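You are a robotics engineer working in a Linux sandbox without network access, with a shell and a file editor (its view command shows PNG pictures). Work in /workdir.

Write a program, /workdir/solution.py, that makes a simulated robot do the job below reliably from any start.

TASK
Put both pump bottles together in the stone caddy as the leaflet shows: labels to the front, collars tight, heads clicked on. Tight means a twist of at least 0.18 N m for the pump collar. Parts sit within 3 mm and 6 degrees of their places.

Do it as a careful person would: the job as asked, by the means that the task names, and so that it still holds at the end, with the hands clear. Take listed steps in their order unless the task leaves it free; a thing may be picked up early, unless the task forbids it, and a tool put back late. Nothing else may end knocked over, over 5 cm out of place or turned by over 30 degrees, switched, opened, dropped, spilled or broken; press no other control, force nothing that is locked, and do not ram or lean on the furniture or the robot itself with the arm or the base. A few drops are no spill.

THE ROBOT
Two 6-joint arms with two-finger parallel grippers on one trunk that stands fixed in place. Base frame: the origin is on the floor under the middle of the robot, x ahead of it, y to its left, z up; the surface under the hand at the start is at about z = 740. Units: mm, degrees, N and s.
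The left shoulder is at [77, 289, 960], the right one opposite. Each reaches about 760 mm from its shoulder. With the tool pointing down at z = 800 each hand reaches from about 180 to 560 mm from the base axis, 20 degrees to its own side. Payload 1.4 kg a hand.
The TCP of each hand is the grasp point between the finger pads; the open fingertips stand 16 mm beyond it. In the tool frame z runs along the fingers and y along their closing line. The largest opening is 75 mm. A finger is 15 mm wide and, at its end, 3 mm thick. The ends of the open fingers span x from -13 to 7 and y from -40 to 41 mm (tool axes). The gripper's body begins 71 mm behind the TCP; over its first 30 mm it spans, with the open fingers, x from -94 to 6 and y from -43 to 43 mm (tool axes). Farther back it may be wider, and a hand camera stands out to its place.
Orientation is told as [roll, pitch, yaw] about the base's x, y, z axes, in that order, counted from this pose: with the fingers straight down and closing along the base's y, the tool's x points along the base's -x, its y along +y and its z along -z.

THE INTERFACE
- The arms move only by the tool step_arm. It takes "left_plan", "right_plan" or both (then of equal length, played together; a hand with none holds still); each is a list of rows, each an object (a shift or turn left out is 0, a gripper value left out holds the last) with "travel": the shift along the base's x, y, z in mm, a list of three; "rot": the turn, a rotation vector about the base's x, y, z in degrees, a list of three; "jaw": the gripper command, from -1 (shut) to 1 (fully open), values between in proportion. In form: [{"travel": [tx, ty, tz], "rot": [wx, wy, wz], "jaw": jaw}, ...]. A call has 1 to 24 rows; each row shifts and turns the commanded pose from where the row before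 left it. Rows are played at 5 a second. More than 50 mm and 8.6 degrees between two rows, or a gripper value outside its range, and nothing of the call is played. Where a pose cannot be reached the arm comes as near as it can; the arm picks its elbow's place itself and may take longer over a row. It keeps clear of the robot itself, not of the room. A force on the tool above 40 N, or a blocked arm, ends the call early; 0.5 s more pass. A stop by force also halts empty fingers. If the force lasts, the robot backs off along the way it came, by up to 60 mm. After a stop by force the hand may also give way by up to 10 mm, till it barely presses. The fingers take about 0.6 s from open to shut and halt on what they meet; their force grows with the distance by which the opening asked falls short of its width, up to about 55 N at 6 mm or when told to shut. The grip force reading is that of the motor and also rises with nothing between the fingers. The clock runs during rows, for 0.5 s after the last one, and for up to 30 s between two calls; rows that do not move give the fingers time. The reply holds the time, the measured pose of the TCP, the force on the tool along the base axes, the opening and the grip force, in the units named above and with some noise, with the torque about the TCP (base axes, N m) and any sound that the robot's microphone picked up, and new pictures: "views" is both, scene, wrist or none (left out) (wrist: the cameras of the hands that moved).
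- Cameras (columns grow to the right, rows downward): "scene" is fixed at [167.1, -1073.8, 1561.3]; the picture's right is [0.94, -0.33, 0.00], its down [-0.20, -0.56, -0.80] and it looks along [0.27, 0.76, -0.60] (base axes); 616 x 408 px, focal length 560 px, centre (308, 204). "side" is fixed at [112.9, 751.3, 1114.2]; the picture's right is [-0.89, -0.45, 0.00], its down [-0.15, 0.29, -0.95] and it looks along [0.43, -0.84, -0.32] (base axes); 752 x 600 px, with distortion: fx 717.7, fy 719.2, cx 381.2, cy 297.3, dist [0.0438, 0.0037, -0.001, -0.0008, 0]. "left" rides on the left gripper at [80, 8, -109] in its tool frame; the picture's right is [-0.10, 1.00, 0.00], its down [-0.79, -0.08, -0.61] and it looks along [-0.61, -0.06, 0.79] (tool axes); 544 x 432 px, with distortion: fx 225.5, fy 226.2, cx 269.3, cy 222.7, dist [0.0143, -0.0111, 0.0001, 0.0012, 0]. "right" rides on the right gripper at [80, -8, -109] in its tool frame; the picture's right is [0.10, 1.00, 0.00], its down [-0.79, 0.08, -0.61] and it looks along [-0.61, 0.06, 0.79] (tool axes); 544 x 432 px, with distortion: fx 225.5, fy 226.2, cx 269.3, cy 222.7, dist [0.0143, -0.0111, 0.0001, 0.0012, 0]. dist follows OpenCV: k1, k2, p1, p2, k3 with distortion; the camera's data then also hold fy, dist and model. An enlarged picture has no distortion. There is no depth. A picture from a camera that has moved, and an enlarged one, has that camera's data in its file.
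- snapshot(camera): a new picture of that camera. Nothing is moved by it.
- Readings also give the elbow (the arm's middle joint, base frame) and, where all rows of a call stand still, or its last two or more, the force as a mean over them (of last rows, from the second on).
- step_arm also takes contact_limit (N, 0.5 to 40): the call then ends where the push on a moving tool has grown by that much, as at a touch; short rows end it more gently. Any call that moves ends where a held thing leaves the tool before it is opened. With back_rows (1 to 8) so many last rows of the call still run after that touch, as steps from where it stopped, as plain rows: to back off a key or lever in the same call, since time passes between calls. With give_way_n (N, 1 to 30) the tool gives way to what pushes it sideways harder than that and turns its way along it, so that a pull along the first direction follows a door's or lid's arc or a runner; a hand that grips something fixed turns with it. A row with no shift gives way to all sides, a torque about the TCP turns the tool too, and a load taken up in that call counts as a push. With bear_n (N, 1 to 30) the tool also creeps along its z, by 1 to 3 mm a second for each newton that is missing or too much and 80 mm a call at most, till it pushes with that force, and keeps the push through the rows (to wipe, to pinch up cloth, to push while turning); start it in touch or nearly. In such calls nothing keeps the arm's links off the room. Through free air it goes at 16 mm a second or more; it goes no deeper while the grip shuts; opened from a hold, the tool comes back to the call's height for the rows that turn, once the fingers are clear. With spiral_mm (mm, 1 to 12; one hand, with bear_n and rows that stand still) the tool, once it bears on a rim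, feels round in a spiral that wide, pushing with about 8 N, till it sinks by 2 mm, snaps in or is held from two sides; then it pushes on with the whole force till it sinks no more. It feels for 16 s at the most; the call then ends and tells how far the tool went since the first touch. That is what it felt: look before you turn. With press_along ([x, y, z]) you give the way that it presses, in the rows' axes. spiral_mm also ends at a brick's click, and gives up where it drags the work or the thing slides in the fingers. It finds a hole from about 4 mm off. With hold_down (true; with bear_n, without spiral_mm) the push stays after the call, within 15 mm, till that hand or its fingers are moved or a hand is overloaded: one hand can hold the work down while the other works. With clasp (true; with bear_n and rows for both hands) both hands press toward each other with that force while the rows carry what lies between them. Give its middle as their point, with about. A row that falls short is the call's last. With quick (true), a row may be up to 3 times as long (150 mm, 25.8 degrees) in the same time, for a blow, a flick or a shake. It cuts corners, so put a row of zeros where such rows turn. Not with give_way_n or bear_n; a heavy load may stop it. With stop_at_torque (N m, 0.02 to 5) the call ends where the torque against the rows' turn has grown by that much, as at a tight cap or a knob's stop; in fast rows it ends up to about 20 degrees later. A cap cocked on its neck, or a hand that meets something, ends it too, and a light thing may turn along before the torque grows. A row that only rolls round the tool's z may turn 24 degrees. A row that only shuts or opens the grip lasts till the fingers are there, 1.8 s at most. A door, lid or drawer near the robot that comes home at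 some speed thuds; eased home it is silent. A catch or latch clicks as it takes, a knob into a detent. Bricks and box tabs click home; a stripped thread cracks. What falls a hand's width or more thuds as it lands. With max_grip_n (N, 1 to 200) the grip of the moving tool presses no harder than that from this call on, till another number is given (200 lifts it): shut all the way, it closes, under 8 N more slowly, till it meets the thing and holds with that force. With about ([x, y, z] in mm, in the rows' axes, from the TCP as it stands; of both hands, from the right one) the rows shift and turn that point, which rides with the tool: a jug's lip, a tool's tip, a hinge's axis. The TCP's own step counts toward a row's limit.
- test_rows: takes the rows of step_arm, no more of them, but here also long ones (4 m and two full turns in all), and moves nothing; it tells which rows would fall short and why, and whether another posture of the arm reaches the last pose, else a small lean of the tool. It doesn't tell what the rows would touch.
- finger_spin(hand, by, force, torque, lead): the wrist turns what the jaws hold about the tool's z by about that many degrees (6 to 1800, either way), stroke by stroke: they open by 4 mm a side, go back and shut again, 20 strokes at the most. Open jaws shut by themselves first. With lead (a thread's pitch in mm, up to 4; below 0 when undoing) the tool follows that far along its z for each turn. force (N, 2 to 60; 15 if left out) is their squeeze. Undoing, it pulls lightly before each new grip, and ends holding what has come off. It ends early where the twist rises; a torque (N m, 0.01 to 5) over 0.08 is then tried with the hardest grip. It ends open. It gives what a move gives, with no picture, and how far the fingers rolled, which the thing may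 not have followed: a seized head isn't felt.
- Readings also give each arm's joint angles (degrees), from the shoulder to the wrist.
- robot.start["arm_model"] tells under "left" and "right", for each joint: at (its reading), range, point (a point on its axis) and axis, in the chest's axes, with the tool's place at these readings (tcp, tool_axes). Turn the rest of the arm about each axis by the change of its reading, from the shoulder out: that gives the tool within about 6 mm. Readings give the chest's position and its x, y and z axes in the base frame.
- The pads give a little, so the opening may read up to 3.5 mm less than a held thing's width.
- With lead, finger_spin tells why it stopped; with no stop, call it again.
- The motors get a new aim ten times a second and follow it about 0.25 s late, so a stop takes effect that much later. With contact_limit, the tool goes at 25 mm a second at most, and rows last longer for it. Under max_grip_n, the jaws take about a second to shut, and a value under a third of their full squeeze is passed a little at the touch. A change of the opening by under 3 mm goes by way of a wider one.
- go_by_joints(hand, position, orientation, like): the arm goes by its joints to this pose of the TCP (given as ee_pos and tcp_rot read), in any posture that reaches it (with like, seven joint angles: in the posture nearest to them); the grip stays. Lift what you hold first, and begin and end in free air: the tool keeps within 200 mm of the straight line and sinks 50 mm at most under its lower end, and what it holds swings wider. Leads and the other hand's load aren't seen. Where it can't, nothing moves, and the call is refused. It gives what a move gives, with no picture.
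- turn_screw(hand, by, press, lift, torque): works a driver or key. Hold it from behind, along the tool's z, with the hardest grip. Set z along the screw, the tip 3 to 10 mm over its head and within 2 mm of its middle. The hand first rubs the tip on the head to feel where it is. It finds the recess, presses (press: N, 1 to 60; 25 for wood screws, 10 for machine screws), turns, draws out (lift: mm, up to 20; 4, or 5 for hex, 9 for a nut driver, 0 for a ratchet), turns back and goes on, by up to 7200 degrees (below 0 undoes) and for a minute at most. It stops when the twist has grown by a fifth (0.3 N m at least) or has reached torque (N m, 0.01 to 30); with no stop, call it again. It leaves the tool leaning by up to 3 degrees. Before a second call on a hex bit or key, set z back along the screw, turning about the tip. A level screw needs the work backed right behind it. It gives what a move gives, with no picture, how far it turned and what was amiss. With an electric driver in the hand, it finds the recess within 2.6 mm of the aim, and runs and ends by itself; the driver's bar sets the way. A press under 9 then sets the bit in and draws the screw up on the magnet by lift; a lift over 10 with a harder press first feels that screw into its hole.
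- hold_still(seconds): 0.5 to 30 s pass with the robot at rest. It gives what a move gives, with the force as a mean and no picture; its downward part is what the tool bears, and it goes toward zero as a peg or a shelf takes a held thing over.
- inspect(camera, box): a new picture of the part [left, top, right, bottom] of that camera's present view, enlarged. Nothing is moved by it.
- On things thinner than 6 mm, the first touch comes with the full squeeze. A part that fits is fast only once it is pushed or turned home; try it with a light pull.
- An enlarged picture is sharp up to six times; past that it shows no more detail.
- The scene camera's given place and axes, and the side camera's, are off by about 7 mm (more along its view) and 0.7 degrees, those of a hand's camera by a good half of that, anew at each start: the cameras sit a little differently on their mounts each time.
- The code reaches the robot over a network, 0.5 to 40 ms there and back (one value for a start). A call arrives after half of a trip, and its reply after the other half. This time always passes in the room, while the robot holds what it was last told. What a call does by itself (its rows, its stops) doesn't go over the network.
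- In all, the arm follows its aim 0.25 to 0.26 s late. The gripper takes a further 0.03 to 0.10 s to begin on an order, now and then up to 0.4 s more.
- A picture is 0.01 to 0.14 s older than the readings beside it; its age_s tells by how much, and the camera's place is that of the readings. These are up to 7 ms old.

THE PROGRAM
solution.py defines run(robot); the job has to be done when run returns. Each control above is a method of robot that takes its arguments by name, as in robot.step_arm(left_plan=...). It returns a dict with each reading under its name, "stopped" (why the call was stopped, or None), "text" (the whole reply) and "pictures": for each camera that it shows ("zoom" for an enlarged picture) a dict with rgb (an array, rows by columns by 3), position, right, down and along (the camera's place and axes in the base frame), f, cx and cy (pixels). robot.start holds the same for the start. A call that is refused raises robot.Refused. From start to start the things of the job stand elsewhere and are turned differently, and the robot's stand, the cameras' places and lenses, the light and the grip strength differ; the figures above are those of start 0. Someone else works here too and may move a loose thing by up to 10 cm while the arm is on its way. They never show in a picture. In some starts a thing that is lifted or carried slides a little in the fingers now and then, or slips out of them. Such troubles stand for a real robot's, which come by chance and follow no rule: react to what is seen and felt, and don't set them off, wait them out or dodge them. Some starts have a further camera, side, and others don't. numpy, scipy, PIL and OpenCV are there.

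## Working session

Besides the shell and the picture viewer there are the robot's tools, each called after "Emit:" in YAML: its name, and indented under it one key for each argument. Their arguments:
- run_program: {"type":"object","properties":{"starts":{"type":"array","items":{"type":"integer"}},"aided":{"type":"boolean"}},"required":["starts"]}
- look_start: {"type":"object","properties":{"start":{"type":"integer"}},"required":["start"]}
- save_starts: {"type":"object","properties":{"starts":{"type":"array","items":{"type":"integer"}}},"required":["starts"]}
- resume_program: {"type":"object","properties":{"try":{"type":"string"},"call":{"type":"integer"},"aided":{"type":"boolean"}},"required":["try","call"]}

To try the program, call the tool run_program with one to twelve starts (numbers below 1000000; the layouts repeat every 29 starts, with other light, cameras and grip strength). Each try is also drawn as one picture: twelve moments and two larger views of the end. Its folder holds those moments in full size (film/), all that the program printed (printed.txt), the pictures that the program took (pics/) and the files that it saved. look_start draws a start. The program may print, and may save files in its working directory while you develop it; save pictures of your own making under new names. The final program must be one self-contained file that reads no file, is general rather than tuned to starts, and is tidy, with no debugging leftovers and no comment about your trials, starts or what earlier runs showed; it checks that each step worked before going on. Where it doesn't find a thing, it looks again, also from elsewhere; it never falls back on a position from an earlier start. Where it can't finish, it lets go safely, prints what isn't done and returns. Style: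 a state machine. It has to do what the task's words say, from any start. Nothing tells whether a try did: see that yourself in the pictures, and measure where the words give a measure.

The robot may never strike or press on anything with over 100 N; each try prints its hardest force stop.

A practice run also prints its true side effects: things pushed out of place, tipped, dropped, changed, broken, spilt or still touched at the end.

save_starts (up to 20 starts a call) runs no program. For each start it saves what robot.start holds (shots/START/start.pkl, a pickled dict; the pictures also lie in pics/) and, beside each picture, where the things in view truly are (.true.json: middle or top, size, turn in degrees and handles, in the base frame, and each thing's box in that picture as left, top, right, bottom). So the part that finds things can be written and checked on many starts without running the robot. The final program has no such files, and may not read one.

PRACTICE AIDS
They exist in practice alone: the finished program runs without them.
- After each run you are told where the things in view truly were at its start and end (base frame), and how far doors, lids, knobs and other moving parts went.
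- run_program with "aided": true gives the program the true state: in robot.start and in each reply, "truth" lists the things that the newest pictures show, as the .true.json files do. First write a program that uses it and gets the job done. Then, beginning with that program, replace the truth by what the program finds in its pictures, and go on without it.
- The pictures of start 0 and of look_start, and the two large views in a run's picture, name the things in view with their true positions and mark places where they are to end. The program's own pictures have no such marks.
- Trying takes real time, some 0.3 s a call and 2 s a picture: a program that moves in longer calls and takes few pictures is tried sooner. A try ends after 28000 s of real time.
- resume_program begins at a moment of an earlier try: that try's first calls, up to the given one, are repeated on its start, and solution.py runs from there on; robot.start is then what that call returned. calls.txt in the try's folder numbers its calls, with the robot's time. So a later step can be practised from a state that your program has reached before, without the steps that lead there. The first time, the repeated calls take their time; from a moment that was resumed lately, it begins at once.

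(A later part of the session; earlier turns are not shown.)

```bash
cd /workdir && cat src/50_rig.py
```

```text
# ---------------------------------------------------------------------------- moving and looking

ROW_TRAVEL, ROW_TURN, MAX_ROWS = 45.0, 8.2, 24


class Setback(Exception):
    """A step did not go as planned."""


class Rig:
    """Talks to the robot, and keeps the scene up to date with its replies."""

    def __init__(self, robot, scene):
        self.robot, self.scene, self.reply = robot, scene, robot.start

    def play(self, arm, rows, **options):
        """Plays the rows; returns why they were stopped, or None."""
        for first in range(0, len(rows), MAX_ROWS):
            self.reply = self.robot.step_arm(**{arm.name + "_plan": rows[first:first + MAX_ROWS]}, **options)
            for each in self.scene.arms:
                each.follow(each.reading(self.reply))
                each.gap = self.reply[each.name + "_finger_gap"]
            if self.reply["stopped"]:
                break
        return self.reply["stopped"]

    @staticmethod
    def rows(postures, pace):
        """Rows along straight lines in joint space, starting and ending gently."""
        postures = np.array(postures)
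        knots = np.arange(len(postures))

        def steps(at):
            tools = forward(np.stack([np.interp(at, knots, joint) for joint in postures.T], 1))
            return np.diff(tools[:, :3, 3], axis=0), rotvec(tools[1:] @ inv(tools[:-1]))

        fine = np.linspace(0, knots[-1], 20 * knots[-1] + 1)
        travel, turn = steps(fine)
        time = np.r_[0, np.maximum(norm(travel, axis=1) / ROW_TRAVEL, norm(turn, axis=1) / ROW_TURN).cumsum()] / pace
        shares = np.ones(1) if time[-1] < 0.5 else np.r_[0.5, np.ones(math.ceil(time[-1]) - 1), 0.5]
        travel, turn = steps(np.interp(np.r_[0, shares.cumsum()] / shares.sum() * time[-1], time, fine))
        return [{"travel": a.tolist(), "rot": b.tolist()} for a, b in zip(travel, turn)]

    def drive(self, arm, postures, pace=1.0, gap=None, touching=False, **options):
        """Moves the aim through the postures. In free air, where the arm comes to rest shows where it is aiming."""
        rows = self.rows([arm.aim, *postures], pace)
        if gap is not None:
            rows[0]["jaw"] = self.jaw(gap)
        stopped = self.play(arm, rows, **options)
        halted = stopped or "out of reach" in self.reply["text"]
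        arm.aim = postures[-1] + (1 if halted else 0 if touching else 0.4) * (arm.joints - postures[-1])
        if stopped and not (touching and options):
            raise Setback(f"the {arm.name} arm was stopped: {stopped}")
        return stopped

    def trace(self, arm, tools, force):
        """Moves the aim through tool poses that lie close together, one in each row, bearing down more and more."""
        postures = np.vstack([arm.aim, arm.joints_for(np.array(tools))])
        postures += np.linspace(0, yielding(arm.joints, -force, apply(inv(arm.base.pose), arm.held.middle)), len(postures))
        stopped = self.play(arm, [row for pair in zip(postures, postures[1:]) for row in self.rows(pair, 1.0)])
        arm.aim = arm.joints if stopped else postures[-1]
        if stopped:
            raise Setback(f"the {arm.name} arm was stopped: {stopped}")

    def push(self, arm, joints, force, point):
        """Aims so far past a posture that the hand pushes upwards with this force at the point, and in no other way."""
        self.drive(arm, [joints + yielding(joints, force, apply(inv(arm.base.pose), point))], 0.1, touching=True)

    @staticmethod
    def line(arm, goal):
        """Postures that take the tool straight to the goal."""
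        start = arm.tool_at(arm.aim)
        step = unscrew(inv(start) @ goal)
        parts = np.linspace(0, 1, 2 + int(norm(step) / 12))[1:]
        return arm.joints_for(np.array([start @ screw(part * step) for part in parts]))

    def glide(self, arm, goal, pace=0.35, **options):
        postures = self.line(arm, goal)
        if leeway(postures).min() < -2:
            raise Setback(f"the {arm.name} arm does not reach")
        return self.drive(arm, postures, pace, **options)

    def settle(self, arm, goal, tries=4):
        """Glides to the goal, and makes up for what the joints' friction holds back."""
        for _ in range(tries):
            if norm(unscrew(inv(arm.tool.pose) @ goal)) > 1.0:
                self.glide(arm, goal)

    def rise(self, arm, height, pace=0.4):
        """Upwards, as far as the arm reaches."""
        postures = self.line(arm, aloft(arm.tool_at(arm.aim), height))
        postures = postures[np.minimum.accumulate(leeway(postures)) > min(-0.5, leeway(arm.joints))]
        if len(postures):
            self.drive(arm, postures, pace)

    @staticmethod
    def jaw(gap):
        return float(np.clip(2 * gap / FULL_GAP - 1, -1, 1))

    def grip(self, arm, force):
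        self.play(arm, [{"jaw": -1.0}], max_grip_n=force)
        arm.squeezing = True

    def open(self, arm, gap):
        self.play(arm, [{"jaw": self.jaw(gap)}])
        arm.squeezing = False

    def picture(self, camera, points=None, margin=0.0):
        """A new picture, enlarged around the points if any are given; None if they are out of view."""
        if points is None:
            data = self.robot.snapshot(camera=camera.name)["pictures"][camera.name]
        else:
            local = apply(inv(camera.pose), points)
            local = local[local[:, 2] > 30]
            if not len(local):
                return None
            pixels = camera.f * local[:, :2] / local[:, 2:] + camera.centre
            low, high = np.maximum(pixels.min(0), 0), np.minimum(pixels.max(0), camera.size)
            if (high <= low).any():
                return None
            wanted = high - low + 2 * margin * camera.f / local[:, 2].mean()
            size = camera.size * np.clip((wanted / camera.size).max(), 1 / 6, 1)
            corner = np.clip((low + high - size) / 2, 0, camera.size - size)
            frame = np.round(np.r_[corner, corner + size]).astype(int).tolist()
            data = self.robot.inspect(camera=camera.name, box=frame)["pictures"]["zoom"]
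        for arm in self.scene.arms:
            if camera is arm.camera:
                arm.follow(camera_pose(data) @ inv(arm.mount))
        return Picture(camera, data)


class Eyes:
    """Measures where things are whose place is roughly known."""

    def __init__(self, rig, scene):
        self.rig, self.scene, self.belief = rig, scene, scene.belief

    def fit(self, picture, frame, shape, hidden):
        placed = self.belief.between(picture.camera, frame)[0]
        middle = apply(placed, shape.middle)
        along_view = carried(inv(pose(swing(UP, middle), middle)) @ placed)
        across, deep = 0.1 + 0.0002 * norm(middle), 0.006 * norm(middle)
        floor = along_view @ variances((across, across, deep, 0.5, 0.5, 0.2)) @ along_view.T
        fit = Fit(picture, shape, placed, self.belief.spread(picture.camera, frame) + floor, hidden).best()
        fit.absorb = lambda: self.belief.absorb(picture.camera, frame, fit.step, fit.information, floor)
        return fit

    def find_fingers(self, arm, picture):
        """Learns how the camera sits on its hand from the outline of the fingers."""
        shape = Shape(finger_pieces(-1, arm.gap) + finger_pieces(1, arm.gap), DARK)
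        mount = arm.camera.local
        fit = self.fit(picture, arm.tool, shape, lambda points: GRIPPER_SHAPE.hides(mount[:3, 3], apply(mount, points)))
        if fit.match > 0.55:
            fit.absorb()
        return fit.match > 0.55

    def trial(self, picture, thing):
        return self.fit(picture, thing, thing.shape, self.scene.occlusion(picture.camera, thing.kind, thing.middle, [thing]))

    def sight(self, picture, thing):
        """True if the thing is seen about where it should be, False if it is not, None if the picture does not tell."""
        fit = self.trial(picture, thing)
        if fit.share < 0.2:
            return None
        if fit.match < 0.45 or fit.surprise > 30:
            return False
        if fit.match < thing.shape.sure:
            return None
        fit.absorb()
        return True

    def doubt(self, camera, thing):
        """The greatest standard deviation of the thing's middle across the camera's line of sight."""
        sight = apply(inv(thing.pose), camera.pose[:3, 3]) - thing.shape.middle
        carry = carried(pose(swing(UP, sight), thing.shape.middle))[:2]
        return math.sqrt(np.linalg.eigvalsh(carry @ self.belief.spread(camera, thing) @ carry.T)[-1])

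    def in_view(self, camera, thing):
        """The points of the thing's outline that the camera should see, and their share of the whole."""
        placed = inv(camera.pose) @ thing.pose
        points, _, outer = thing.shape.contour(inv(placed)[:3, 3], 80)
        local = apply(placed, points[outer])
        pixels = camera.f * local[:, :2] / np.maximum(local[:, 2:], 1) + camera.centre
        seen = (local[:, 2] > 30) & (pixels > 0).all(1) & (pixels < camera.size).all(1)
        seen[seen] = ~self.scene.occlusion(camera, thing.kind, thing.middle, [thing])(local[seen])
        return apply(camera.pose, local[seen]), seen.sum() / max(len(seen), 1)

    def close_up(self, camera, things, least=0.15):
        """An enlarged picture of those of the things of which enough is in view, or None."""
        views = [(thing, *self.in_view(camera, thing)) for thing in things]
        shown = [(thing, points) for thing, points, share in views if share > least]
        if not shown:
            return None
        return self.rig.picture(camera, np.vstack([points for _, points in shown]),
                                5 + 3 * max(self.doubt(camera, thing) for thing, _ in shown))

    def look(self, camera, *things, also=()):
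        """One enlarged picture of the things, with a verdict on each; the others are measured if they show."""
        picture = self.close_up(camera, things)
        if not picture:
            return [None] * len(things)
        for thing in also:
            self.sight(picture, thing)
        return [self.sight(picture, thing) for thing in things]

    def find_held(self, arm):
        """Measures how the held thing sits in the fingers, where it may have slid or swung; False if it is not found."""
        thing, pad = arm.held, shift(*PAD)
        thing.loosen((1.5, 0.3, 1.5, 0.5, 4, 0.5), arm.tool.pose @ pad)
        seen = self.look(arm.camera, thing)[0]
        if seen:
            return True
        thing.loosen((5, 1, 5, 4, 8, 4), arm.tool.pose @ pad)
        believed = thing.local
        swung = {degrees: pad @ spin(Y, degrees) @ inv(pad) @ believed for degrees in range(-105, 106, 15)}
        picture = self.rig.picture(arm.camera, np.vstack([apply(arm.tool.pose @ local, thing.shape.points)
                                                          for local in swung.values()]), 10)

        def match(degrees):
            thing.local = swung[degrees]
            fit = self.trial(picture, thing)
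            return fit.match * min(fit.share / 0.4, 1) - abs(degrees) / 1000 - 0.1 * bool(degrees)

        if picture and match(max(swung, key=match)) > 0.6 and self.sight(picture, thing):
            return True
        thing.local = believed
        return seen is None
```

```bash
cd /workdir && cat src/55_plan.py
```

```text
# ---------------------------------------------------------------------------- planning

# A way to hold a thing: the height and the width at which it is gripped, the squeeze, how far the fingertips reach
# past that point, how much wider the fingers open, how far the closing line may turn away from its x axis, and the
# slant at which the fingers meet it, so that it swings round as they close.
Hold = namedtuple("Hold", "height width force depth room skew slant", defaults=[8, 14, 90, 0])
BOTTLE_HOLDS = [Hold(103.5, 34, 55), Hold(102, 34, 55, 5, 10)]

# The first hold is the usual one, the others are for tight places. The stand is taken by its two holes.
HOLDS = {
    "amber": BOTTLE_HOLDS,
    "green": BOTTLE_HOLDS,
    "barrel": [Hold(96, 32.4, 50), Hold(96, 32.4, 50, 5, 10), Hold(76, 26.1, 50, 5, 10),
               Hold(46, 5.7, 50, 6, 12), Hold(25, 5.7, 50, 5, 12), Hold(9, 5.7, 50, 4, 12),
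               Hold(9, 5.7, 50, 4, 24, 90, -30), Hold(9, 5.7, 50, 4, 24, 90, 30)],
    "spring": [Hold(22, 16.8, 10), Hold(22, 16.8, 10, 5, 10)],
    "piston": [Hold(35, 11.2, 25), Hold(42, 11.2, 25, 6, 10)],
    "collar": [Hold(13, 41.4, 30), Hold(13, 41.4, 30, 5, 10)],
    "head": [Hold(18, 34, 55, 8, 14, 30), Hold(18, 34, 55, 6, 10, 45)],
    "stand": [Hold(75, 49, 200, 9, 18, 0)],
}

# Heights of a part's foot above that of its bottle: when it is clear of what it goes into, when it meets the
# narrowest place on its way, when it is let go, and when it has come to rest. Then the part that it goes into.
Fitting = namedtuple("Fitting", "clear gate release seat host")
FITTINGS = {
    "amber": Fitting(24, 24, 0, 0, "caddy"),
    "green": Fitting(24, 24, 0, 0, "caddy"),
    "barrel": Fitting(108, 48, 25, 14, "bottle"),
    "spring": Fitting(120, 120, 109, 82, "barrel"),
    "piston": Fitting(120, 120, 109, 108, "barrel"),
    "collar": Fitting(156, 131, 101.5, 101.5, "piston"),
    "head": Fitting(156, 156, 152, 144.6, "piston"),
}
FACING = BOTTLES + ("head",)
FINISHED_BOTTLE = BOTTLE_BLOCKS + [post(21, 96, 170)]
GRIP_TURNS, GRIP_LEANS = np.meshgrid(np.arange(0, 360, 6.0), np.arange(-120, 121, 6.0), indexing="ij")
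HOVER = 40.0
TRAVEL_ROOM = 28.0
JOINT_LEVERS = np.array([8.0, 8, 6, 4, 3, 2])
EASY, AWKWARD = 6.0, 9.0
HANDY_PLACES = ((380, -300), (380, 300), (330, 0), (460, -400), (460, 380), (440, -540))

# Grips are tool poses in the thing's frame. A final move takes the thing to its place in a bottle or the caddy.
Picks = namedtuple("Picks", "arm hold grips costs")
Move = namedtuple("Move", "cost arm thing hold grip goal final")


@functools.lru_cache
def grips(hold):
    """The closing line crosses the thing's axis at each turn, and the fingers lean about that line."""
    pad = shift(hold.depth - FINGER_FRONT - 0.5, 0, hold.depth - FINGER[0, 0])
    return shift(z=hold.height) @ spin(Z, GRIP_TURNS + 90) @ spin(X, hold.slant) @ TOOL_DOWN @ spin(Y, -GRIP_LEANS) @ pad


def poor_view(grip):
    """The cost of how badly the hand's camera sees the foot of a thing in this grip."""
    lean = np.degrees(np.arctan2(-grip[..., Z, X], -grip[..., Z, Z]))
    return ((lean - 20) / 50) ** 2 + 4 * np.exp(-((lean + 33) / 18) ** 2)


def shortfall(value, comfortable, least):
    """A cost that rises from nothing at a comfortable value to one at the least that will do."""
    return np.where(value < least, np.inf, (np.maximum(comfortable - value, 0) / (comfortable - least)) ** 2)


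def cheapest(moves):
    return min((move for move in moves if move and np.isfinite(move.cost)), key=lambda move: move.cost, default=None)


class Planner:
    """Chooses grips, places and ways.

    Reserved are the frames and blocks of room that will be filled later, and table is the part of it that may
    be used. Unrest adds chance to the costs, so that a grip that failed is not tried over and over.
    """

    def __init__(self, scene):
        self.scene, self.random = scene, np.random.default_rng(0)
        self.reserved, self.table, self.unrest = [], None, 0.0

    def strain(self, arm, tools, lift, gap, obstacles):
        """How near the arm comes to its limits and to obstacles at each tool pose and above it.

        An open fingertip may brush the table, which the soft arm gives way to.
        """
        joints = arm.joints_for(np.array([aloft(tools, height) for height in (0, lift / 2, lift)]))
        tips = place_balls(tools, hand_balls(round(gap))[:TIP_BALLS])
        cost = 4 * shortfall(leeway(joints).min(0), 20, 2) + 3 * shortfall((tips[..., 2] - tips[..., 3]).min(-1) - TABLE, 4, -3.5)
        able = np.isfinite(cost)
        if able.any():
            balls = arm.balls(joints[:, able], gap)
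            cost[able] += shortfall(self.scene.distances(balls[..., :TIP_BALLS, :], obstacles, 0).min((0, 2)), 5, 0.5)
            cost[able] += 4 * shortfall(self.scene.distances(balls[..., TIP_BALLS:, :], obstacles).min((0, 2)), 10, 1)
        return cost

    def grip_costs(self, arm, thing, hold, placed, obstacles, lift=HOVER):
        tools = placed @ grips(hold)
        allowed = (abs(wrap(2 * GRIP_TURNS)) <= 2 * hold.skew) & (tools[..., Z, Z] < 0.3)
        if thing.kind == "stand":
            allowed &= abs(GRIP_LEANS - 30) <= 18
        else:
            obstacles = obstacles + [(placed, thing.blocks)]
        cost = np.full(allowed.shape, np.inf)
        cost[allowed] = self.strain(arm, tools[allowed], lift, hold.width + hold.room, obstacles)
        return cost + 4 * tools[..., Z, Y] ** 2 + (wrap(2 * GRIP_TURNS) / 80) ** 2 * (hold.skew < 90)

    def picks(self, thing, placed, obstacles, holds):
        """The grips that can take the thing from a pose; of a round thing, only the best at each lean."""
        found = []
        for arm, hold in itertools.product(self.scene.arms, holds):
            cost = self.grip_costs(arm, thing, hold, placed, obstacles) + 1.5 * math.sqrt(HOLDS[thing.kind].index(hold))
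            cost += self.unrest * (1 + np.sin(GRIP_LEANS / 20 + self.random.uniform(0, 2 * math.pi))) / 2
            keep = np.isfinite(cost) & ((cost == cost.min(0)) | (thing.kind in FACING))
            if keep.any():
                found.append(Picks(arm, hold, grips(hold)[keep], cost[keep]))
        return found

    def all_picks(self, thing, ignore=None):
        return self.picks(thing, thing.pose, self.scene.obstacles([thing, ignore]), HOLDS[thing.kind])

    def lasting(self):
        """The obstacles that are there to stay, now or later."""
        return [TRUNK] + [(frame.pose, blocks) for frame, blocks in self.reserved] + [
            (thing.pose, thing.blocks) for thing in self.scene.known("leaflet", "caddy")]

    def is_awkward(self, thing):
        """Whether the thing would be hard to take once the bottles are in the way."""
        return all(picks.costs.min() > 4 for picks in self.picks(thing, thing.pose, self.lasting(), HOLDS[thing.kind][:1]))

    def fitting(self, thing, picks, socket):
        """The best way to take the part to its place with one of these grips."""
        fitting = FITTINGS[thing.kind]
        goals = socket @ spin(Z, np.arange(0, 360, 360 if thing.kind in FACING else 10))
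        lowered = goals @ shift(z=fitting.release)
        cost = picks.costs + poor_view(picks.grips) + self.strain(
            picks.arm, lowered[:, None] @ picks.grips, fitting.clear - fitting.release + 18,
            picks.hold.width + picks.hold.room, self.scene.obstacles([thing]))
        goal, grip = np.unravel_index(cost.argmin(), cost.shape)
        return Move(cost[goal, grip], picks.arm, thing, picks.hold, picks.grips[grip], goals[goal], True)

    def putting(self, thing, picks, goal):
        """The best way to put the thing down at the goal with one of these grips."""
        cost = picks.costs + self.strain(picks.arm, goal @ picks.grips, HOVER, picks.hold.width + picks.hold.room,
                                         self.scene.obstacles([thing]))
        return Move(cost.min(), picks.arm, thing, picks.hold, picks.grips[cost.argmin()], goal, False)

    def free_places(self, thing, attitude, keep_off):
        """Poses on the table, in several parts of it and at several turns, with room around them."""
        (near, right), (_, left) = self.table
        spots = box(np.arange(near, 601, 20), np.arange(right, left, 20), [0])
        obstacles = self.scene.obstacles([thing]) + self.lasting() + keep_off
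        for turn in range(0, 360, 30):
            placed = resting(thing.kind, spin(Z, turn) @ attitude, np.zeros(2))
            points = spots[:, None] + apply(placed, thing.balls[:, :3])
            room = np.min([block_distance(apply(inv(frame), points), block) - thing.balls[:, 3]
                           for frame, blocks in obstacles for block in blocks], axis=(0, 2))
            cramped = 200 * shortfall(room, 60, 12) + 100 * shortfall(points[..., 0].min(1) - near, 40, 0)
            if np.isfinite(cramped).any():
                for spot in {np.argmin(cramped + norm(spots[:, :2] - wish, axis=1)) for wish in HANDY_PLACES}:
                    yield shift(*spots[spot]) @ placed

    def detour(self, thing, all_picks, socket, keep_off=()):
        """The best way to put the thing down where it can be gripped anew, and taken on to the socket if given."""
        rests, (present, attitude) = RESTS[thing.kind], thing.settled()
        attitudes = [attitude] + [pose(swing(down, -UP)) for down in rests[:rests.index(present)]]
        moves = [cheapest(self.putting(thing, picks, goal) for picks in all_picks)
                 for attitude in attitudes for goal in self.free_places(thing, attitude, list(keep_off))]
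        best, obstacles = None, self.scene.obstacles([thing]) + self.lasting()
        for move in sorted(filter(None, moves), key=lambda each: each.cost):
            if socket is None:
                return move
            if best and move.cost + 2.5 > best.cost:
                break
            onward = cheapest(self.fitting(thing, picks, socket)
                              for picks in self.picks(thing, move.goal, obstacles, HOLDS[thing.kind][:1]))
            best = cheapest([best, move._replace(cost=move.cost + (onward.cost + 1.5 if onward else 2 * AWKWARD))])
        return best

    def onward(self, thing, all_picks, socket, due):
        """The best move with one of these grips: straight to the socket if the part is due and that is easy."""
        direct = cheapest(self.fitting(thing, picks, socket) for picks in all_picks if due)
        return direct if direct and direct.cost < EASY else cheapest([direct, self.detour(thing, all_picks, socket)])

    def clearing(self, thing, blocker):
        """The best way to move another thing out of the way, with the cost of the grip that this allows."""
        freed = self.all_picks(thing, blocker)
        if not freed:
            return None
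        arm, hold, all_grips, costs = min(freed, key=lambda picks: picks.costs.min())
        balls = arm.balls(arm.joints_for(thing.pose @ all_grips[costs.argmin()]), hold.width + hold.room)
        keep_off = [(shift(*ball[:3]), [post(ball[3], -ball[3], ball[3])]) for ball in balls if ball[3] > 11]
        move = self.detour(blocker, self.all_picks(blocker), None, keep_off)
        return move and move._replace(cost=costs.min() + 0.2 * move.cost)

    def plan(self, thing, socket, due):
        """The next move that gets a loose part on its way."""
        picks = self.all_picks(thing)
        least = min((each.costs.min() for each in picks), default=np.inf)
        if least > EASY:
            clearing = cheapest(self.clearing(thing, other) for other in self.scene.loose()
                                if other is not thing and norm(other.middle - thing.middle) < 280)
            if clearing and clearing.cost + 2 < least:
                return clearing._replace(cost=clearing.cost + AWKWARD)
        return self.onward(thing, picks, socket, due)

    def replan(self, arm, hold, socket, due):
        """The best move for the held thing as it sits in the fingers; at the worst it is put down as it hangs."""
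        thing = arm.held
        picks = Picks(arm, hold, inv(thing.local)[None], np.zeros(1))
        return self.onward(thing, [picks], socket if thing.kind in FITTINGS else None, due) or cheapest(
            self.putting(thing, picks, goal) for goal in self.free_places(thing, TOOL_DOWN @ thing.local, []))

    def stroke(self, thing, placed):
        """The arm and the grips, in their order, for the longest easy clockwise turn of a thing about its axis."""
        best, obstacles = (0, None, None), self.scene.obstacles([thing])
        hold, count = HOLDS[thing.kind][0], len(GRIP_TURNS)
        for arm in self.scene.arms:
            cost = self.grip_costs(arm, thing, hold, placed, obstacles, 10)
            entries = np.isfinite(self.grip_costs(arm, thing, hold, placed, obstacles, 70))
            for first, lean in np.argwhere(cost < EASY):
                turns = (first - np.arange(count)) % count
                worst = np.maximum.accumulate(cost[turns, lean])
                worth = np.arange(count) * np.maximum.accumulate(entries[turns, lean]) / (
                    1 + (worst / 4) ** 2 + ((GRIP_LEANS[0, lean] - 15) / 60) ** 2)
                if worth.max() > best[0]:
                    turns = turns[:worth.argmax() + 1]
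                    best = (worth.max(), arm, grips(hold)[turns, lean], np.flatnonzero(entries[turns, lean]))
        if not best[0]:
            raise Setback(f"no hand can turn the {thing.kind}")
        return best[1:]

    def viewpoint(self, target, normal=UP):
        """An arm and a free posture from which its camera sees a point on a face with this normal."""
        options = []
        for arm in self.scene.arms:
            bearing = heading(target - SHOULDER[arm.name])
            joints = self.random.uniform((bearing - 50, -30, 30, 110, -60, -90), (bearing + 50, 70, 140, 220, 60, 90), (4000, 6))
            joints[:, 3] -= joints[:, 1] + joints[:, 2]
            cameras = arm.tool_at(joints) @ arm.camera.local
            seen, rays = apply(inv(cameras), [target])[:, 0], cameras[:, :3, 3] - target
            cost = (angle(rays, normal) / 50) ** 2 + ((norm(rays, axis=1) - 260) / 150) ** 2 + (angle(seen, (0, -0.4, 1)) / 20) ** 4
            for index in np.argsort(cost + shortfall(leeway(joints), 20, 5))[:40]:
                hidden = any(thing.shape.hides(apply(inv(thing.pose), cameras[index, :3, 3]),
                                               apply(inv(thing.pose), [target + 0.1 * rays[index]]))[0]
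                             for thing in self.scene.known())
                if not hidden and self.scene.distances(arm.balls(joints[index], FULL_GAP), self.scene.obstacles(), TABLE + 80).min() > 35:
                    options.append((cost[index], arm, joints[index]))
                    break
        if not options:
            raise Setback("there is no place to look from")
        return min(options, key=lambda option: option[0])[1:]

    def route(self, arm, goal, gap):
        """Postures that lead to the goal clear of everything, by a road map whose edges are tested when needed."""
        cargo, other = arm.held, self.scene.other(arm)
        obstacles = self.scene.obstacles([cargo])
        neighbour = other.balls(other.joints, other.gap)
        neighbour = neighbour[neighbour[:, 3] > 11]
        ends = np.array([arm.joints, goal])

        def tilts(joints):
            return angle((arm.tool_at(joints) @ cargo.local)[..., :3, Z], UP)

        def room(joints):
            balls = arm.balls(joints, gap, cargo)
            big = balls[:, balls[0, :, 3] > 11][:, ::2, None]
            apart = (norm(big[..., :3] - neighbour[:, :3], axis=-1) - big[..., 3] - neighbour[:, 3]).min((1, 2))
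            free = np.minimum(self.scene.distances(balls, obstacles).min(1), apart - 20)
            return np.where(tilts(joints) > tilts(ends).max() + 25, -99, free) if cargo and cargo.kind not in PUMP_PARTS else free

        def is_free(joints):
            away = norm((joints[:, None] - ends) * JOINT_LEVERS, axis=2)
            return room(joints) >= np.minimum(TRAVEL_ROOM, (end_room - 1 + 0.15 * away).min(1))

        end_room = room(ends)
        along = np.linspace(*ends, 5)
        tools = arm.tool_at(along)
        if cargo:
            upright = (tools @ cargo.local)[:, :3, Z]
            for tool, axis, wanted in zip(tools, upright, np.linspace(upright[0], upright[-1], 5)):
                tool[:3, :3] = swing(axis, wanted) @ tool[:3, :3]
        raised = arm.joints_for(np.array([shift(z=lift) @ tools for lift in (30, 70, 120, 180)])).reshape(-1, 6)
        scattered = self.random.normal(np.repeat(along, 16, 0) - (0, 15, 0, 0, 0, 0), (10, 15, 20, 20, 20, 20))
        nodes = np.vstack([raised, scattered, arm.rest])
        nodes = nodes[leeway(nodes) > 1]
        nodes = np.vstack([ends, nodes[is_free(nodes)]])
        lengths = norm((nodes[:, None] - nodes) * JOINT_LEVERS, axis=2) + 60
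        tested = set()
        for _ in range(400):
            following = dijkstra(lengths, indices=1, return_predecessors=True)[1]
            if following[0] < 0:
                break
            path = [0]
            while path[-1] != 1:
                path.append(following[path[-1]])
            for a, b in zip(path, path[1:]):
                if (a, b) not in tested and not is_free(np.linspace(nodes[a], nodes[b], int(lengths[a, b] / 18))).all():
                    lengths[a, b] = lengths[b, a] = np.inf
                    break
                tested.add((a, b))
            else:
                return nodes[path[1:]]
        raise Setback(f"the {arm.name} arm has no free way")
```

```bash
cd /workdir && cat src/60_find.py
```

```text
# ---------------------------------------------------------------------------- searching

WORK_AREA = np.array([[245.0, -740.0], [900.0, 450.0]])
LEAFLET_PLACES = box(range(560, 900, 6), range(-420, 320, 6), [TABLE])
LEAFLET_ATTITUDES = spin(Z, np.arange(-112, -67, 2.0)) @ spin(X, -30)
FULL_TRUST = 3

# The tone of each kind, and the range of its lightness against the table.
LOOKS = {
    "caddy": ("grey", -1.5, -0.25), "stand": ("warm", -2, 0.2), "amber": ("warm", -2, 0.2), "green": ("green", -2.5, 0),
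    "barrel": ("grey", -0.35, 1), "spring": ("grey", -0.9, -0.1), "piston": ("blue", -2, 0.2),
    "collar": ("grey", -3, -0.7), "head": ("grey", -3, -0.7),
}
Guess = namedtuple("Guess", "value kind placed")


def patch(xs, ys, zs):
    """A grid of points, half a millimetre apart, on a face."""
    axes = [np.arange(low, high + 0.1, 0.5) for low, high in (xs, ys, zs)]
    return np.stack(np.meshgrid(*axes, indexing="ij"), -1).squeeze()


# Where a thing is lettered, the normal of that face, and the turns after which its outline is the same.
Lettering = namedtuple("Lettering", "points normal turns")
LETTERING = {"caddy": Lettering(patch((-80, 80), (-41, -33), (31, 31)), UP, (0, 180)),
             **dict.fromkeys(BOTTLES, Lettering(patch((-12, 12), (-25, -25), (46, 71)), (0, -1, 0), (0, 90, 180, 270)))}


class Finder:
    """Finds things by their colour against the table, and tells them apart by their outline."""

    def __init__(self, eyes):
        self.eyes, self.rig, self.scene, self.belief = eyes, eyes.rig, eyes.scene, eyes.belief
        self.leaflet = self.enlist("leaflet")
        self.leaflet_votes = np.zeros((len(LEAFLET_ATTITUDES), len(LEAFLET_PLACES)))

    def scan(self, wide):
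        """Checks the known things in a wide picture, and looks closely at whatever else is on the table."""
        camera = wide.camera
        ground = wide.on_level(np.indices(wide.smooth.shape[:2]).T.swapaxes(0, 1)[..., ::-1], TABLE + 10)
        scales = wide.f / apply(inv(camera.pose), ground)[..., 2].clip(40)
        area = ((ground[..., :2] > WORK_AREA[0]) & (ground[..., :2] < WORK_AREA[1])).all(-1)
        table = area & ~self.cover(wide, self.scene.known())
        if table.sum() < 2000:
            return
        tones, light = wide.tones(table)
        coloured = np.any(list(tones.values()), axis=0)
        tones["grey"] |= ~coloured & (morph(light, cv2.MORPH_BLACKHAT, 20 * np.median(scales[table])) > 0.2)
        for tone in ("warm", "green", "blue"):
            rim = morph(tones[tone], cv2.MORPH_DILATE, 7) & tones["grey"]
            tones[tone], tones["grey"] = tones[tone] | rim, tones["grey"] & ~rim
        bare = area & ~morph(coloured | tones["grey"], cv2.MORPH_DILATE, 3) & (light > -0.5)
        unchecked = [thing for thing in self.scene.known(*LOOKS) if thing.parent is None]
        for _ in range(30):
            for thing in [thing for thing in unchecked if self.eyes.doubt(camera, thing) < 5]:
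                unchecked.remove(thing)
                self.check(wide, tones, thing)
            cover = self.cover(wide, [thing for thing in self.scene.known() if thing not in unchecked])
            blobs = [(size, tone, blob) for tone, mask in tones.items()
                     for size, blob in self.blobs(mask & area, bare, cover, scales)]
            if not blobs:
                break
            _, tone, blob = max(blobs, key=lambda each: each[0])
            picture = self.rig.picture(camera, ground[blob], 18)
            guesses = self.guesses(picture, wide, tone, blob, bare & table, cover) if picture else []
            if not any(self.adopt(picture, guess, unchecked) for guess in guesses[:2]):
                area &= ~blob

    def cover(self, picture, things):
        """The part of the picture that the arms and these things fill."""
        mask = np.zeros(picture.smooth.shape[:2], np.uint8)
        for thing in things:
            mask |= picture.silhouette(thing.shape, thing.pose, 4 + 3 * thing.shape.rough)
        for arm in self.scene.arms:
            own = picture.camera is arm.camera
            for shape, placed in arm.outlines():
                mask |= picture.silhouette(shape, placed, 3 if own else 15)
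            for *centre, radius in [] if own else place_balls(inv(picture.camera.pose), arm.balls(arm.joints, arm.gap)):
                if centre[2] > 60:
                    cv2.circle(mask, picture.pixels(np.array(centre)).astype(int).tolist(),
                               int((radius + 10) * picture.f / centre[2]), 1, -1)
        return mask > 0

    @staticmethod
    def blobs(mask, table, cover, scales):
        """The patches of the mask that have the bulk of a thing and table around them, with their area."""
        _, labels = cv2.connectedComponents(morph(mask & ~cover, cv2.MORPH_CLOSE, 3).astype(np.uint8))
        sizes = np.bincount(labels.ravel(), (scales ** -2.0).ravel())
        thick = cv2.distanceTransform((labels > 0).astype(np.uint8), cv2.DIST_L2, 3) > np.maximum(4.5 * scales, 1.5)
        for label in np.unique(labels[thick]):
            blob = labels == label
            around = morph(blob, cv2.MORPH_DILATE, 9) & ~morph(blob, cv2.MORPH_DILATE, 5)
            if sizes[label] < 45000 and (around & table & ~cover).sum() > 0.15 * around.sum() + 0.35 * (around & ~cover).sum():
                yield sizes[label], blob

    def guesses(self, picture, wide, tone, blob, bare, cover):
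        """What the patch may be and how it would lie, the best guess first."""
        middle = np.argwhere(blob).mean(0)[::-1]
        scale = picture.scale_at(wide.on_level(middle, TABLE + 20))
        factor = min(1.0, 1 / scale)
        small = picture.reduced(factor)
        near, bare, cover = (small.adopt(wide, mask) for mask in (blob, bare, cover))
        if not bare.any():
            return []
        tones, light = small.tones(bare)
        unsure = cover | np.any([mask for name, mask in tones.items() if name != tone], axis=0)
        found = []
        for kind, (own_tone, darkest, lightest) in LOOKS.items():
            shape = SHAPES[kind]
            if own_tone != tone:
                continue
            mask = picture.coils(scale).reduced(factor).smooth > 0.5 if kind == "spring" else tones[tone]
            mask = morph(mask, cv2.MORPH_CLOSE, 4)
            evidence = np.where(unsure | (mask & ~morph(near, cv2.MORPH_DILATE, 16)), -0.15, 2.0 * mask - 1)
            options = []
            for down in RESTS[kind] if self.scene.lost(kind) else RESTS[kind][:1]:
                for turn in range(0, 360, 10):
                    attitude = spin(Z, turn) @ pose(swing(down, -UP))
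                    value, placed = self.match(small, evidence, kind, attitude, wide, middle)
                    options.append(Guess(value * (1 if down is RESTS[kind][0] else 0.97), kind, placed))
            best = max(options, key=lambda guess: guess.value)
            inside = small.silhouette(shape, best.placed)
            shown = inside & ~unsure
            if best.value > 0.4 * inside.sum() > 0 and mask[shown].mean() > 0.65 and darkest < np.median(light[shown]) < lightest:
                found.append(best)
        return sorted(found, key=lambda guess: -guess.value)

    @staticmethod
    def match(picture, evidence, kind, attitude, wide, pixel):
        """Slides a thing over the table, from the ray through a pixel of the wide picture, to the most evidence."""
        shape = SHAPES[kind]
        height = apply(resting(kind, attitude, np.zeros(2)), shape.middle)[2]
        middle = wide.on_level(pixel, height)
        inside = picture.silhouette(shape, resting(kind, attitude, middle))
        outside = morph(inside, cv2.MORPH_DILATE, 7)
        left, top, width, high = cv2.boundingRect(outside.astype(np.uint8))
        if not width:
            return 0.0, resting(kind, attitude, middle)
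        template = (1.5 * inside - 0.5 * outside)[top:top + high, left:left + width]
        values = cv2.matchTemplate(evidence.astype(np.float32), template.astype(np.float32), cv2.TM_CCORR)
        _, value, _, corner = cv2.minMaxLoc(values)
        return value, resting(kind, attitude, picture.on_level(picture.project(middle) + corner - (left, top), height))

    def adopt(self, picture, guess, unchecked):
        """Takes a guess for true if its edges bear it out: as a known thing seen anew, a lost one, or a new one."""
        camera, shape = picture.camera, SHAPES[guess.kind]
        middle = apply(guess.placed, shape.middle)
        carry = carried(inv(shift(*middle)) @ guess.placed)
        slack = math.sqrt(np.trace(self.belief.spread(None, camera)[3:, 3:]))
        spread = carry @ variances((2, 2, 2, slack, slack, 5)) @ carry.T
        along = carry[:, :3] @ (middle - camera.pose[:3, 3]) * (0.01 + 0.015 * slack)
        placed = inv(camera.pose) @ guess.placed
        fit = Fit(picture, shape, placed, spread + np.outer(along, along),
                  self.scene.occlusion(camera, guess.kind, middle, unchecked)).best()
        if fit.match < 0.65 or fit.share < 0.45:
            return False
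        twins = [thing for thing in unchecked if thing.kind == guess.kind
                 and norm(thing.middle - middle) < 10 + 4 * self.eyes.doubt(camera, thing)]
        thing = min(twins or self.scene.lost(guess.kind) or [self.enlist(guess.kind)],
                    key=lambda each: norm(each.middle - middle))
        placed = placed @ screw(fit.step)
        if twins:
            unchecked.remove(thing)
            turn = heading((inv(camera.pose @ placed) @ thing.pose)[:3, X])
            placed = placed @ spin(Z, turn)
        else:
            thing.put(None, resting(guess.kind, spin(Z, rotvec(camera.pose @ placed @ inv(guess.placed))[2]) @ guess.placed,
                                    middle), (40, 40, 0.3, 0.3, 0.3, 8))
            thing.trust, thing.fronts = 0, list(LETTERING[guess.kind].turns) if guess.kind in LETTERING else [0]
        self.belief.expect(camera, thing, placed, (1.5, 1.5, 0.03 * norm(placed[:3, 3]), 90, 90, 90),
                           pose(swing(UP, inv(placed)[:3, 3] - shape.middle), shape.middle))
        thing.trust = min(thing.trust + 1, FULL_TRUST)
        if self.eyes.sight(picture, thing):
            self.read_front(picture, thing)
        return True

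    def enlist(self, kind):
        self.scene.things.append(Thing(self.belief, kind))
        return self.scene.things[-1]

    def check(self, wide, tones, thing):
        """Looks closely at a thing unless it is well known and its colour still shows where it should."""
        shown = wide.silhouette(thing.shape, thing.pose) & ~self.cover(wide, set(self.scene.known()) - {thing})
        if shown.sum() < 25:
            return
        if thing.trust >= FULL_TRUST and len(thing.fronts) == 1 and tones[LOOKS[thing.kind][0]][shown].mean() > 0.5:
            return
        picture = self.eyes.close_up(wide.camera, [thing], 0.4)
        seen = picture and self.eyes.sight(picture, thing)
        if seen:
            thing.trust = min(thing.trust + 1, FULL_TRUST)
            self.read_front(picture, thing)
        elif seen is False:
            thing.trust -= 1 if tones[LOOKS[thing.kind][0]][shown].mean() > 0.15 else FULL_TRUST

    def read_front(self, picture, thing):
        """Narrows down which side of the thing is lettered, and turns its frame to match."""
        for turn in list(thing.fronts):
            if len(thing.fronts) == 1:
                break
            share = self.letters(picture, thing, turn)
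            if share > 0.16:
                thing.fronts = [turn]
            elif share < 0.04 and thing.kind in BOTTLES:
                thing.fronts.remove(turn)
        if len(thing.fronts) == 1:
            thing.turn_frame(thing.fronts.pop())
            thing.fronts = [0]

    def letters(self, picture, thing, turn=0):
        """The share of light strokes where the letters would be after this turn; not a number if that is hidden."""
        lettering = LETTERING[thing.kind]
        placed = inv(picture.camera.pose) @ thing.pose @ spin(Z, turn)
        local = apply(placed, lettering.points)
        pixels, few = picture.pixels(local), local[::8, ::8].reshape(-1, 3)
        hidden = self.scene.occlusion(picture.camera, thing.kind, thing.middle, [thing])
        if angle(-few.mean(0), placed[:3, :3] @ lettering.normal) > 75 or picture.scale_at(thing.middle) < 1.2 \
                or not picture.holds(pixels).all() or hidden(few).mean() > 0.1:
            return math.nan
        return (morph(np.log(picture.sample(pixels).mean(2) + BLACK_LEVEL), cv2.MORPH_TOPHAT, 11) > 0.12).mean()

    def place_leaflet(self, wide):
        """Votes for the places where the leaflet's outline would have edges on it and print within."""
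        steps = np.linspace(0.03, 0.97, 16)
        sides = [(np.c_[420 * steps - 210, 0 * steps, 0 * steps + z], (0, 0, way)) for z, way in ((9, -1), (307, 1))]
        sides += [(np.c_[0 * steps + 210 * way, 0 * steps, 307 * steps], (way, 0, 0)) for way in (-1, 1)]
        inner, outer = (np.vstack([points + step * np.array(way) for points, way in sides]) for step in (-7, 7))
        face = box(range(-180, 181, 45), [0], range(40, 281, 40))
        light = np.log(wide.smooth[..., 2] + BLACK_LEVEL)
        printed = cv2.blur((morph(light, cv2.MORPH_BLACKHAT, 7) > 0.15).astype(np.float32), (15, 15))
        shown = 1 - self.cover(wide, self.scene.known(*LOOKS)).astype(np.float32)
        layers = wide.showing(cv2.merge([morph(light, cv2.MORPH_CLOSE, 3), np.minimum(10 * printed, 1), shown]))
        for attitude, votes in zip(LEAFLET_ATTITUDES, self.leaflet_votes):
            pixels = [wide.project(LEAFLET_PLACES[:, None] + apply(attitude, points)) for points in (inner, outer, face)]
            within, without, sheet = (layers.sample(each) * wide.holds(each)[..., None] for each in pixels)
            step = (within - without)[..., 0]
            edges = np.clip(np.maximum(step, -0.3 * step) / 0.15, 0, 1) * within[..., 2] * without[..., 2]
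            votes += (edges.mean(1) * (sheet[..., 1] * sheet[..., 2]).mean(1)) ** 2
        turn, place = np.unravel_index(self.leaflet_votes.argmax(), self.leaflet_votes.shape)
        self.leaflet.local, self.leaflet.trust = shift(*LEAFLET_PLACES[place]) @ LEAFLET_ATTITUDES[turn], FULL_TRUST
```

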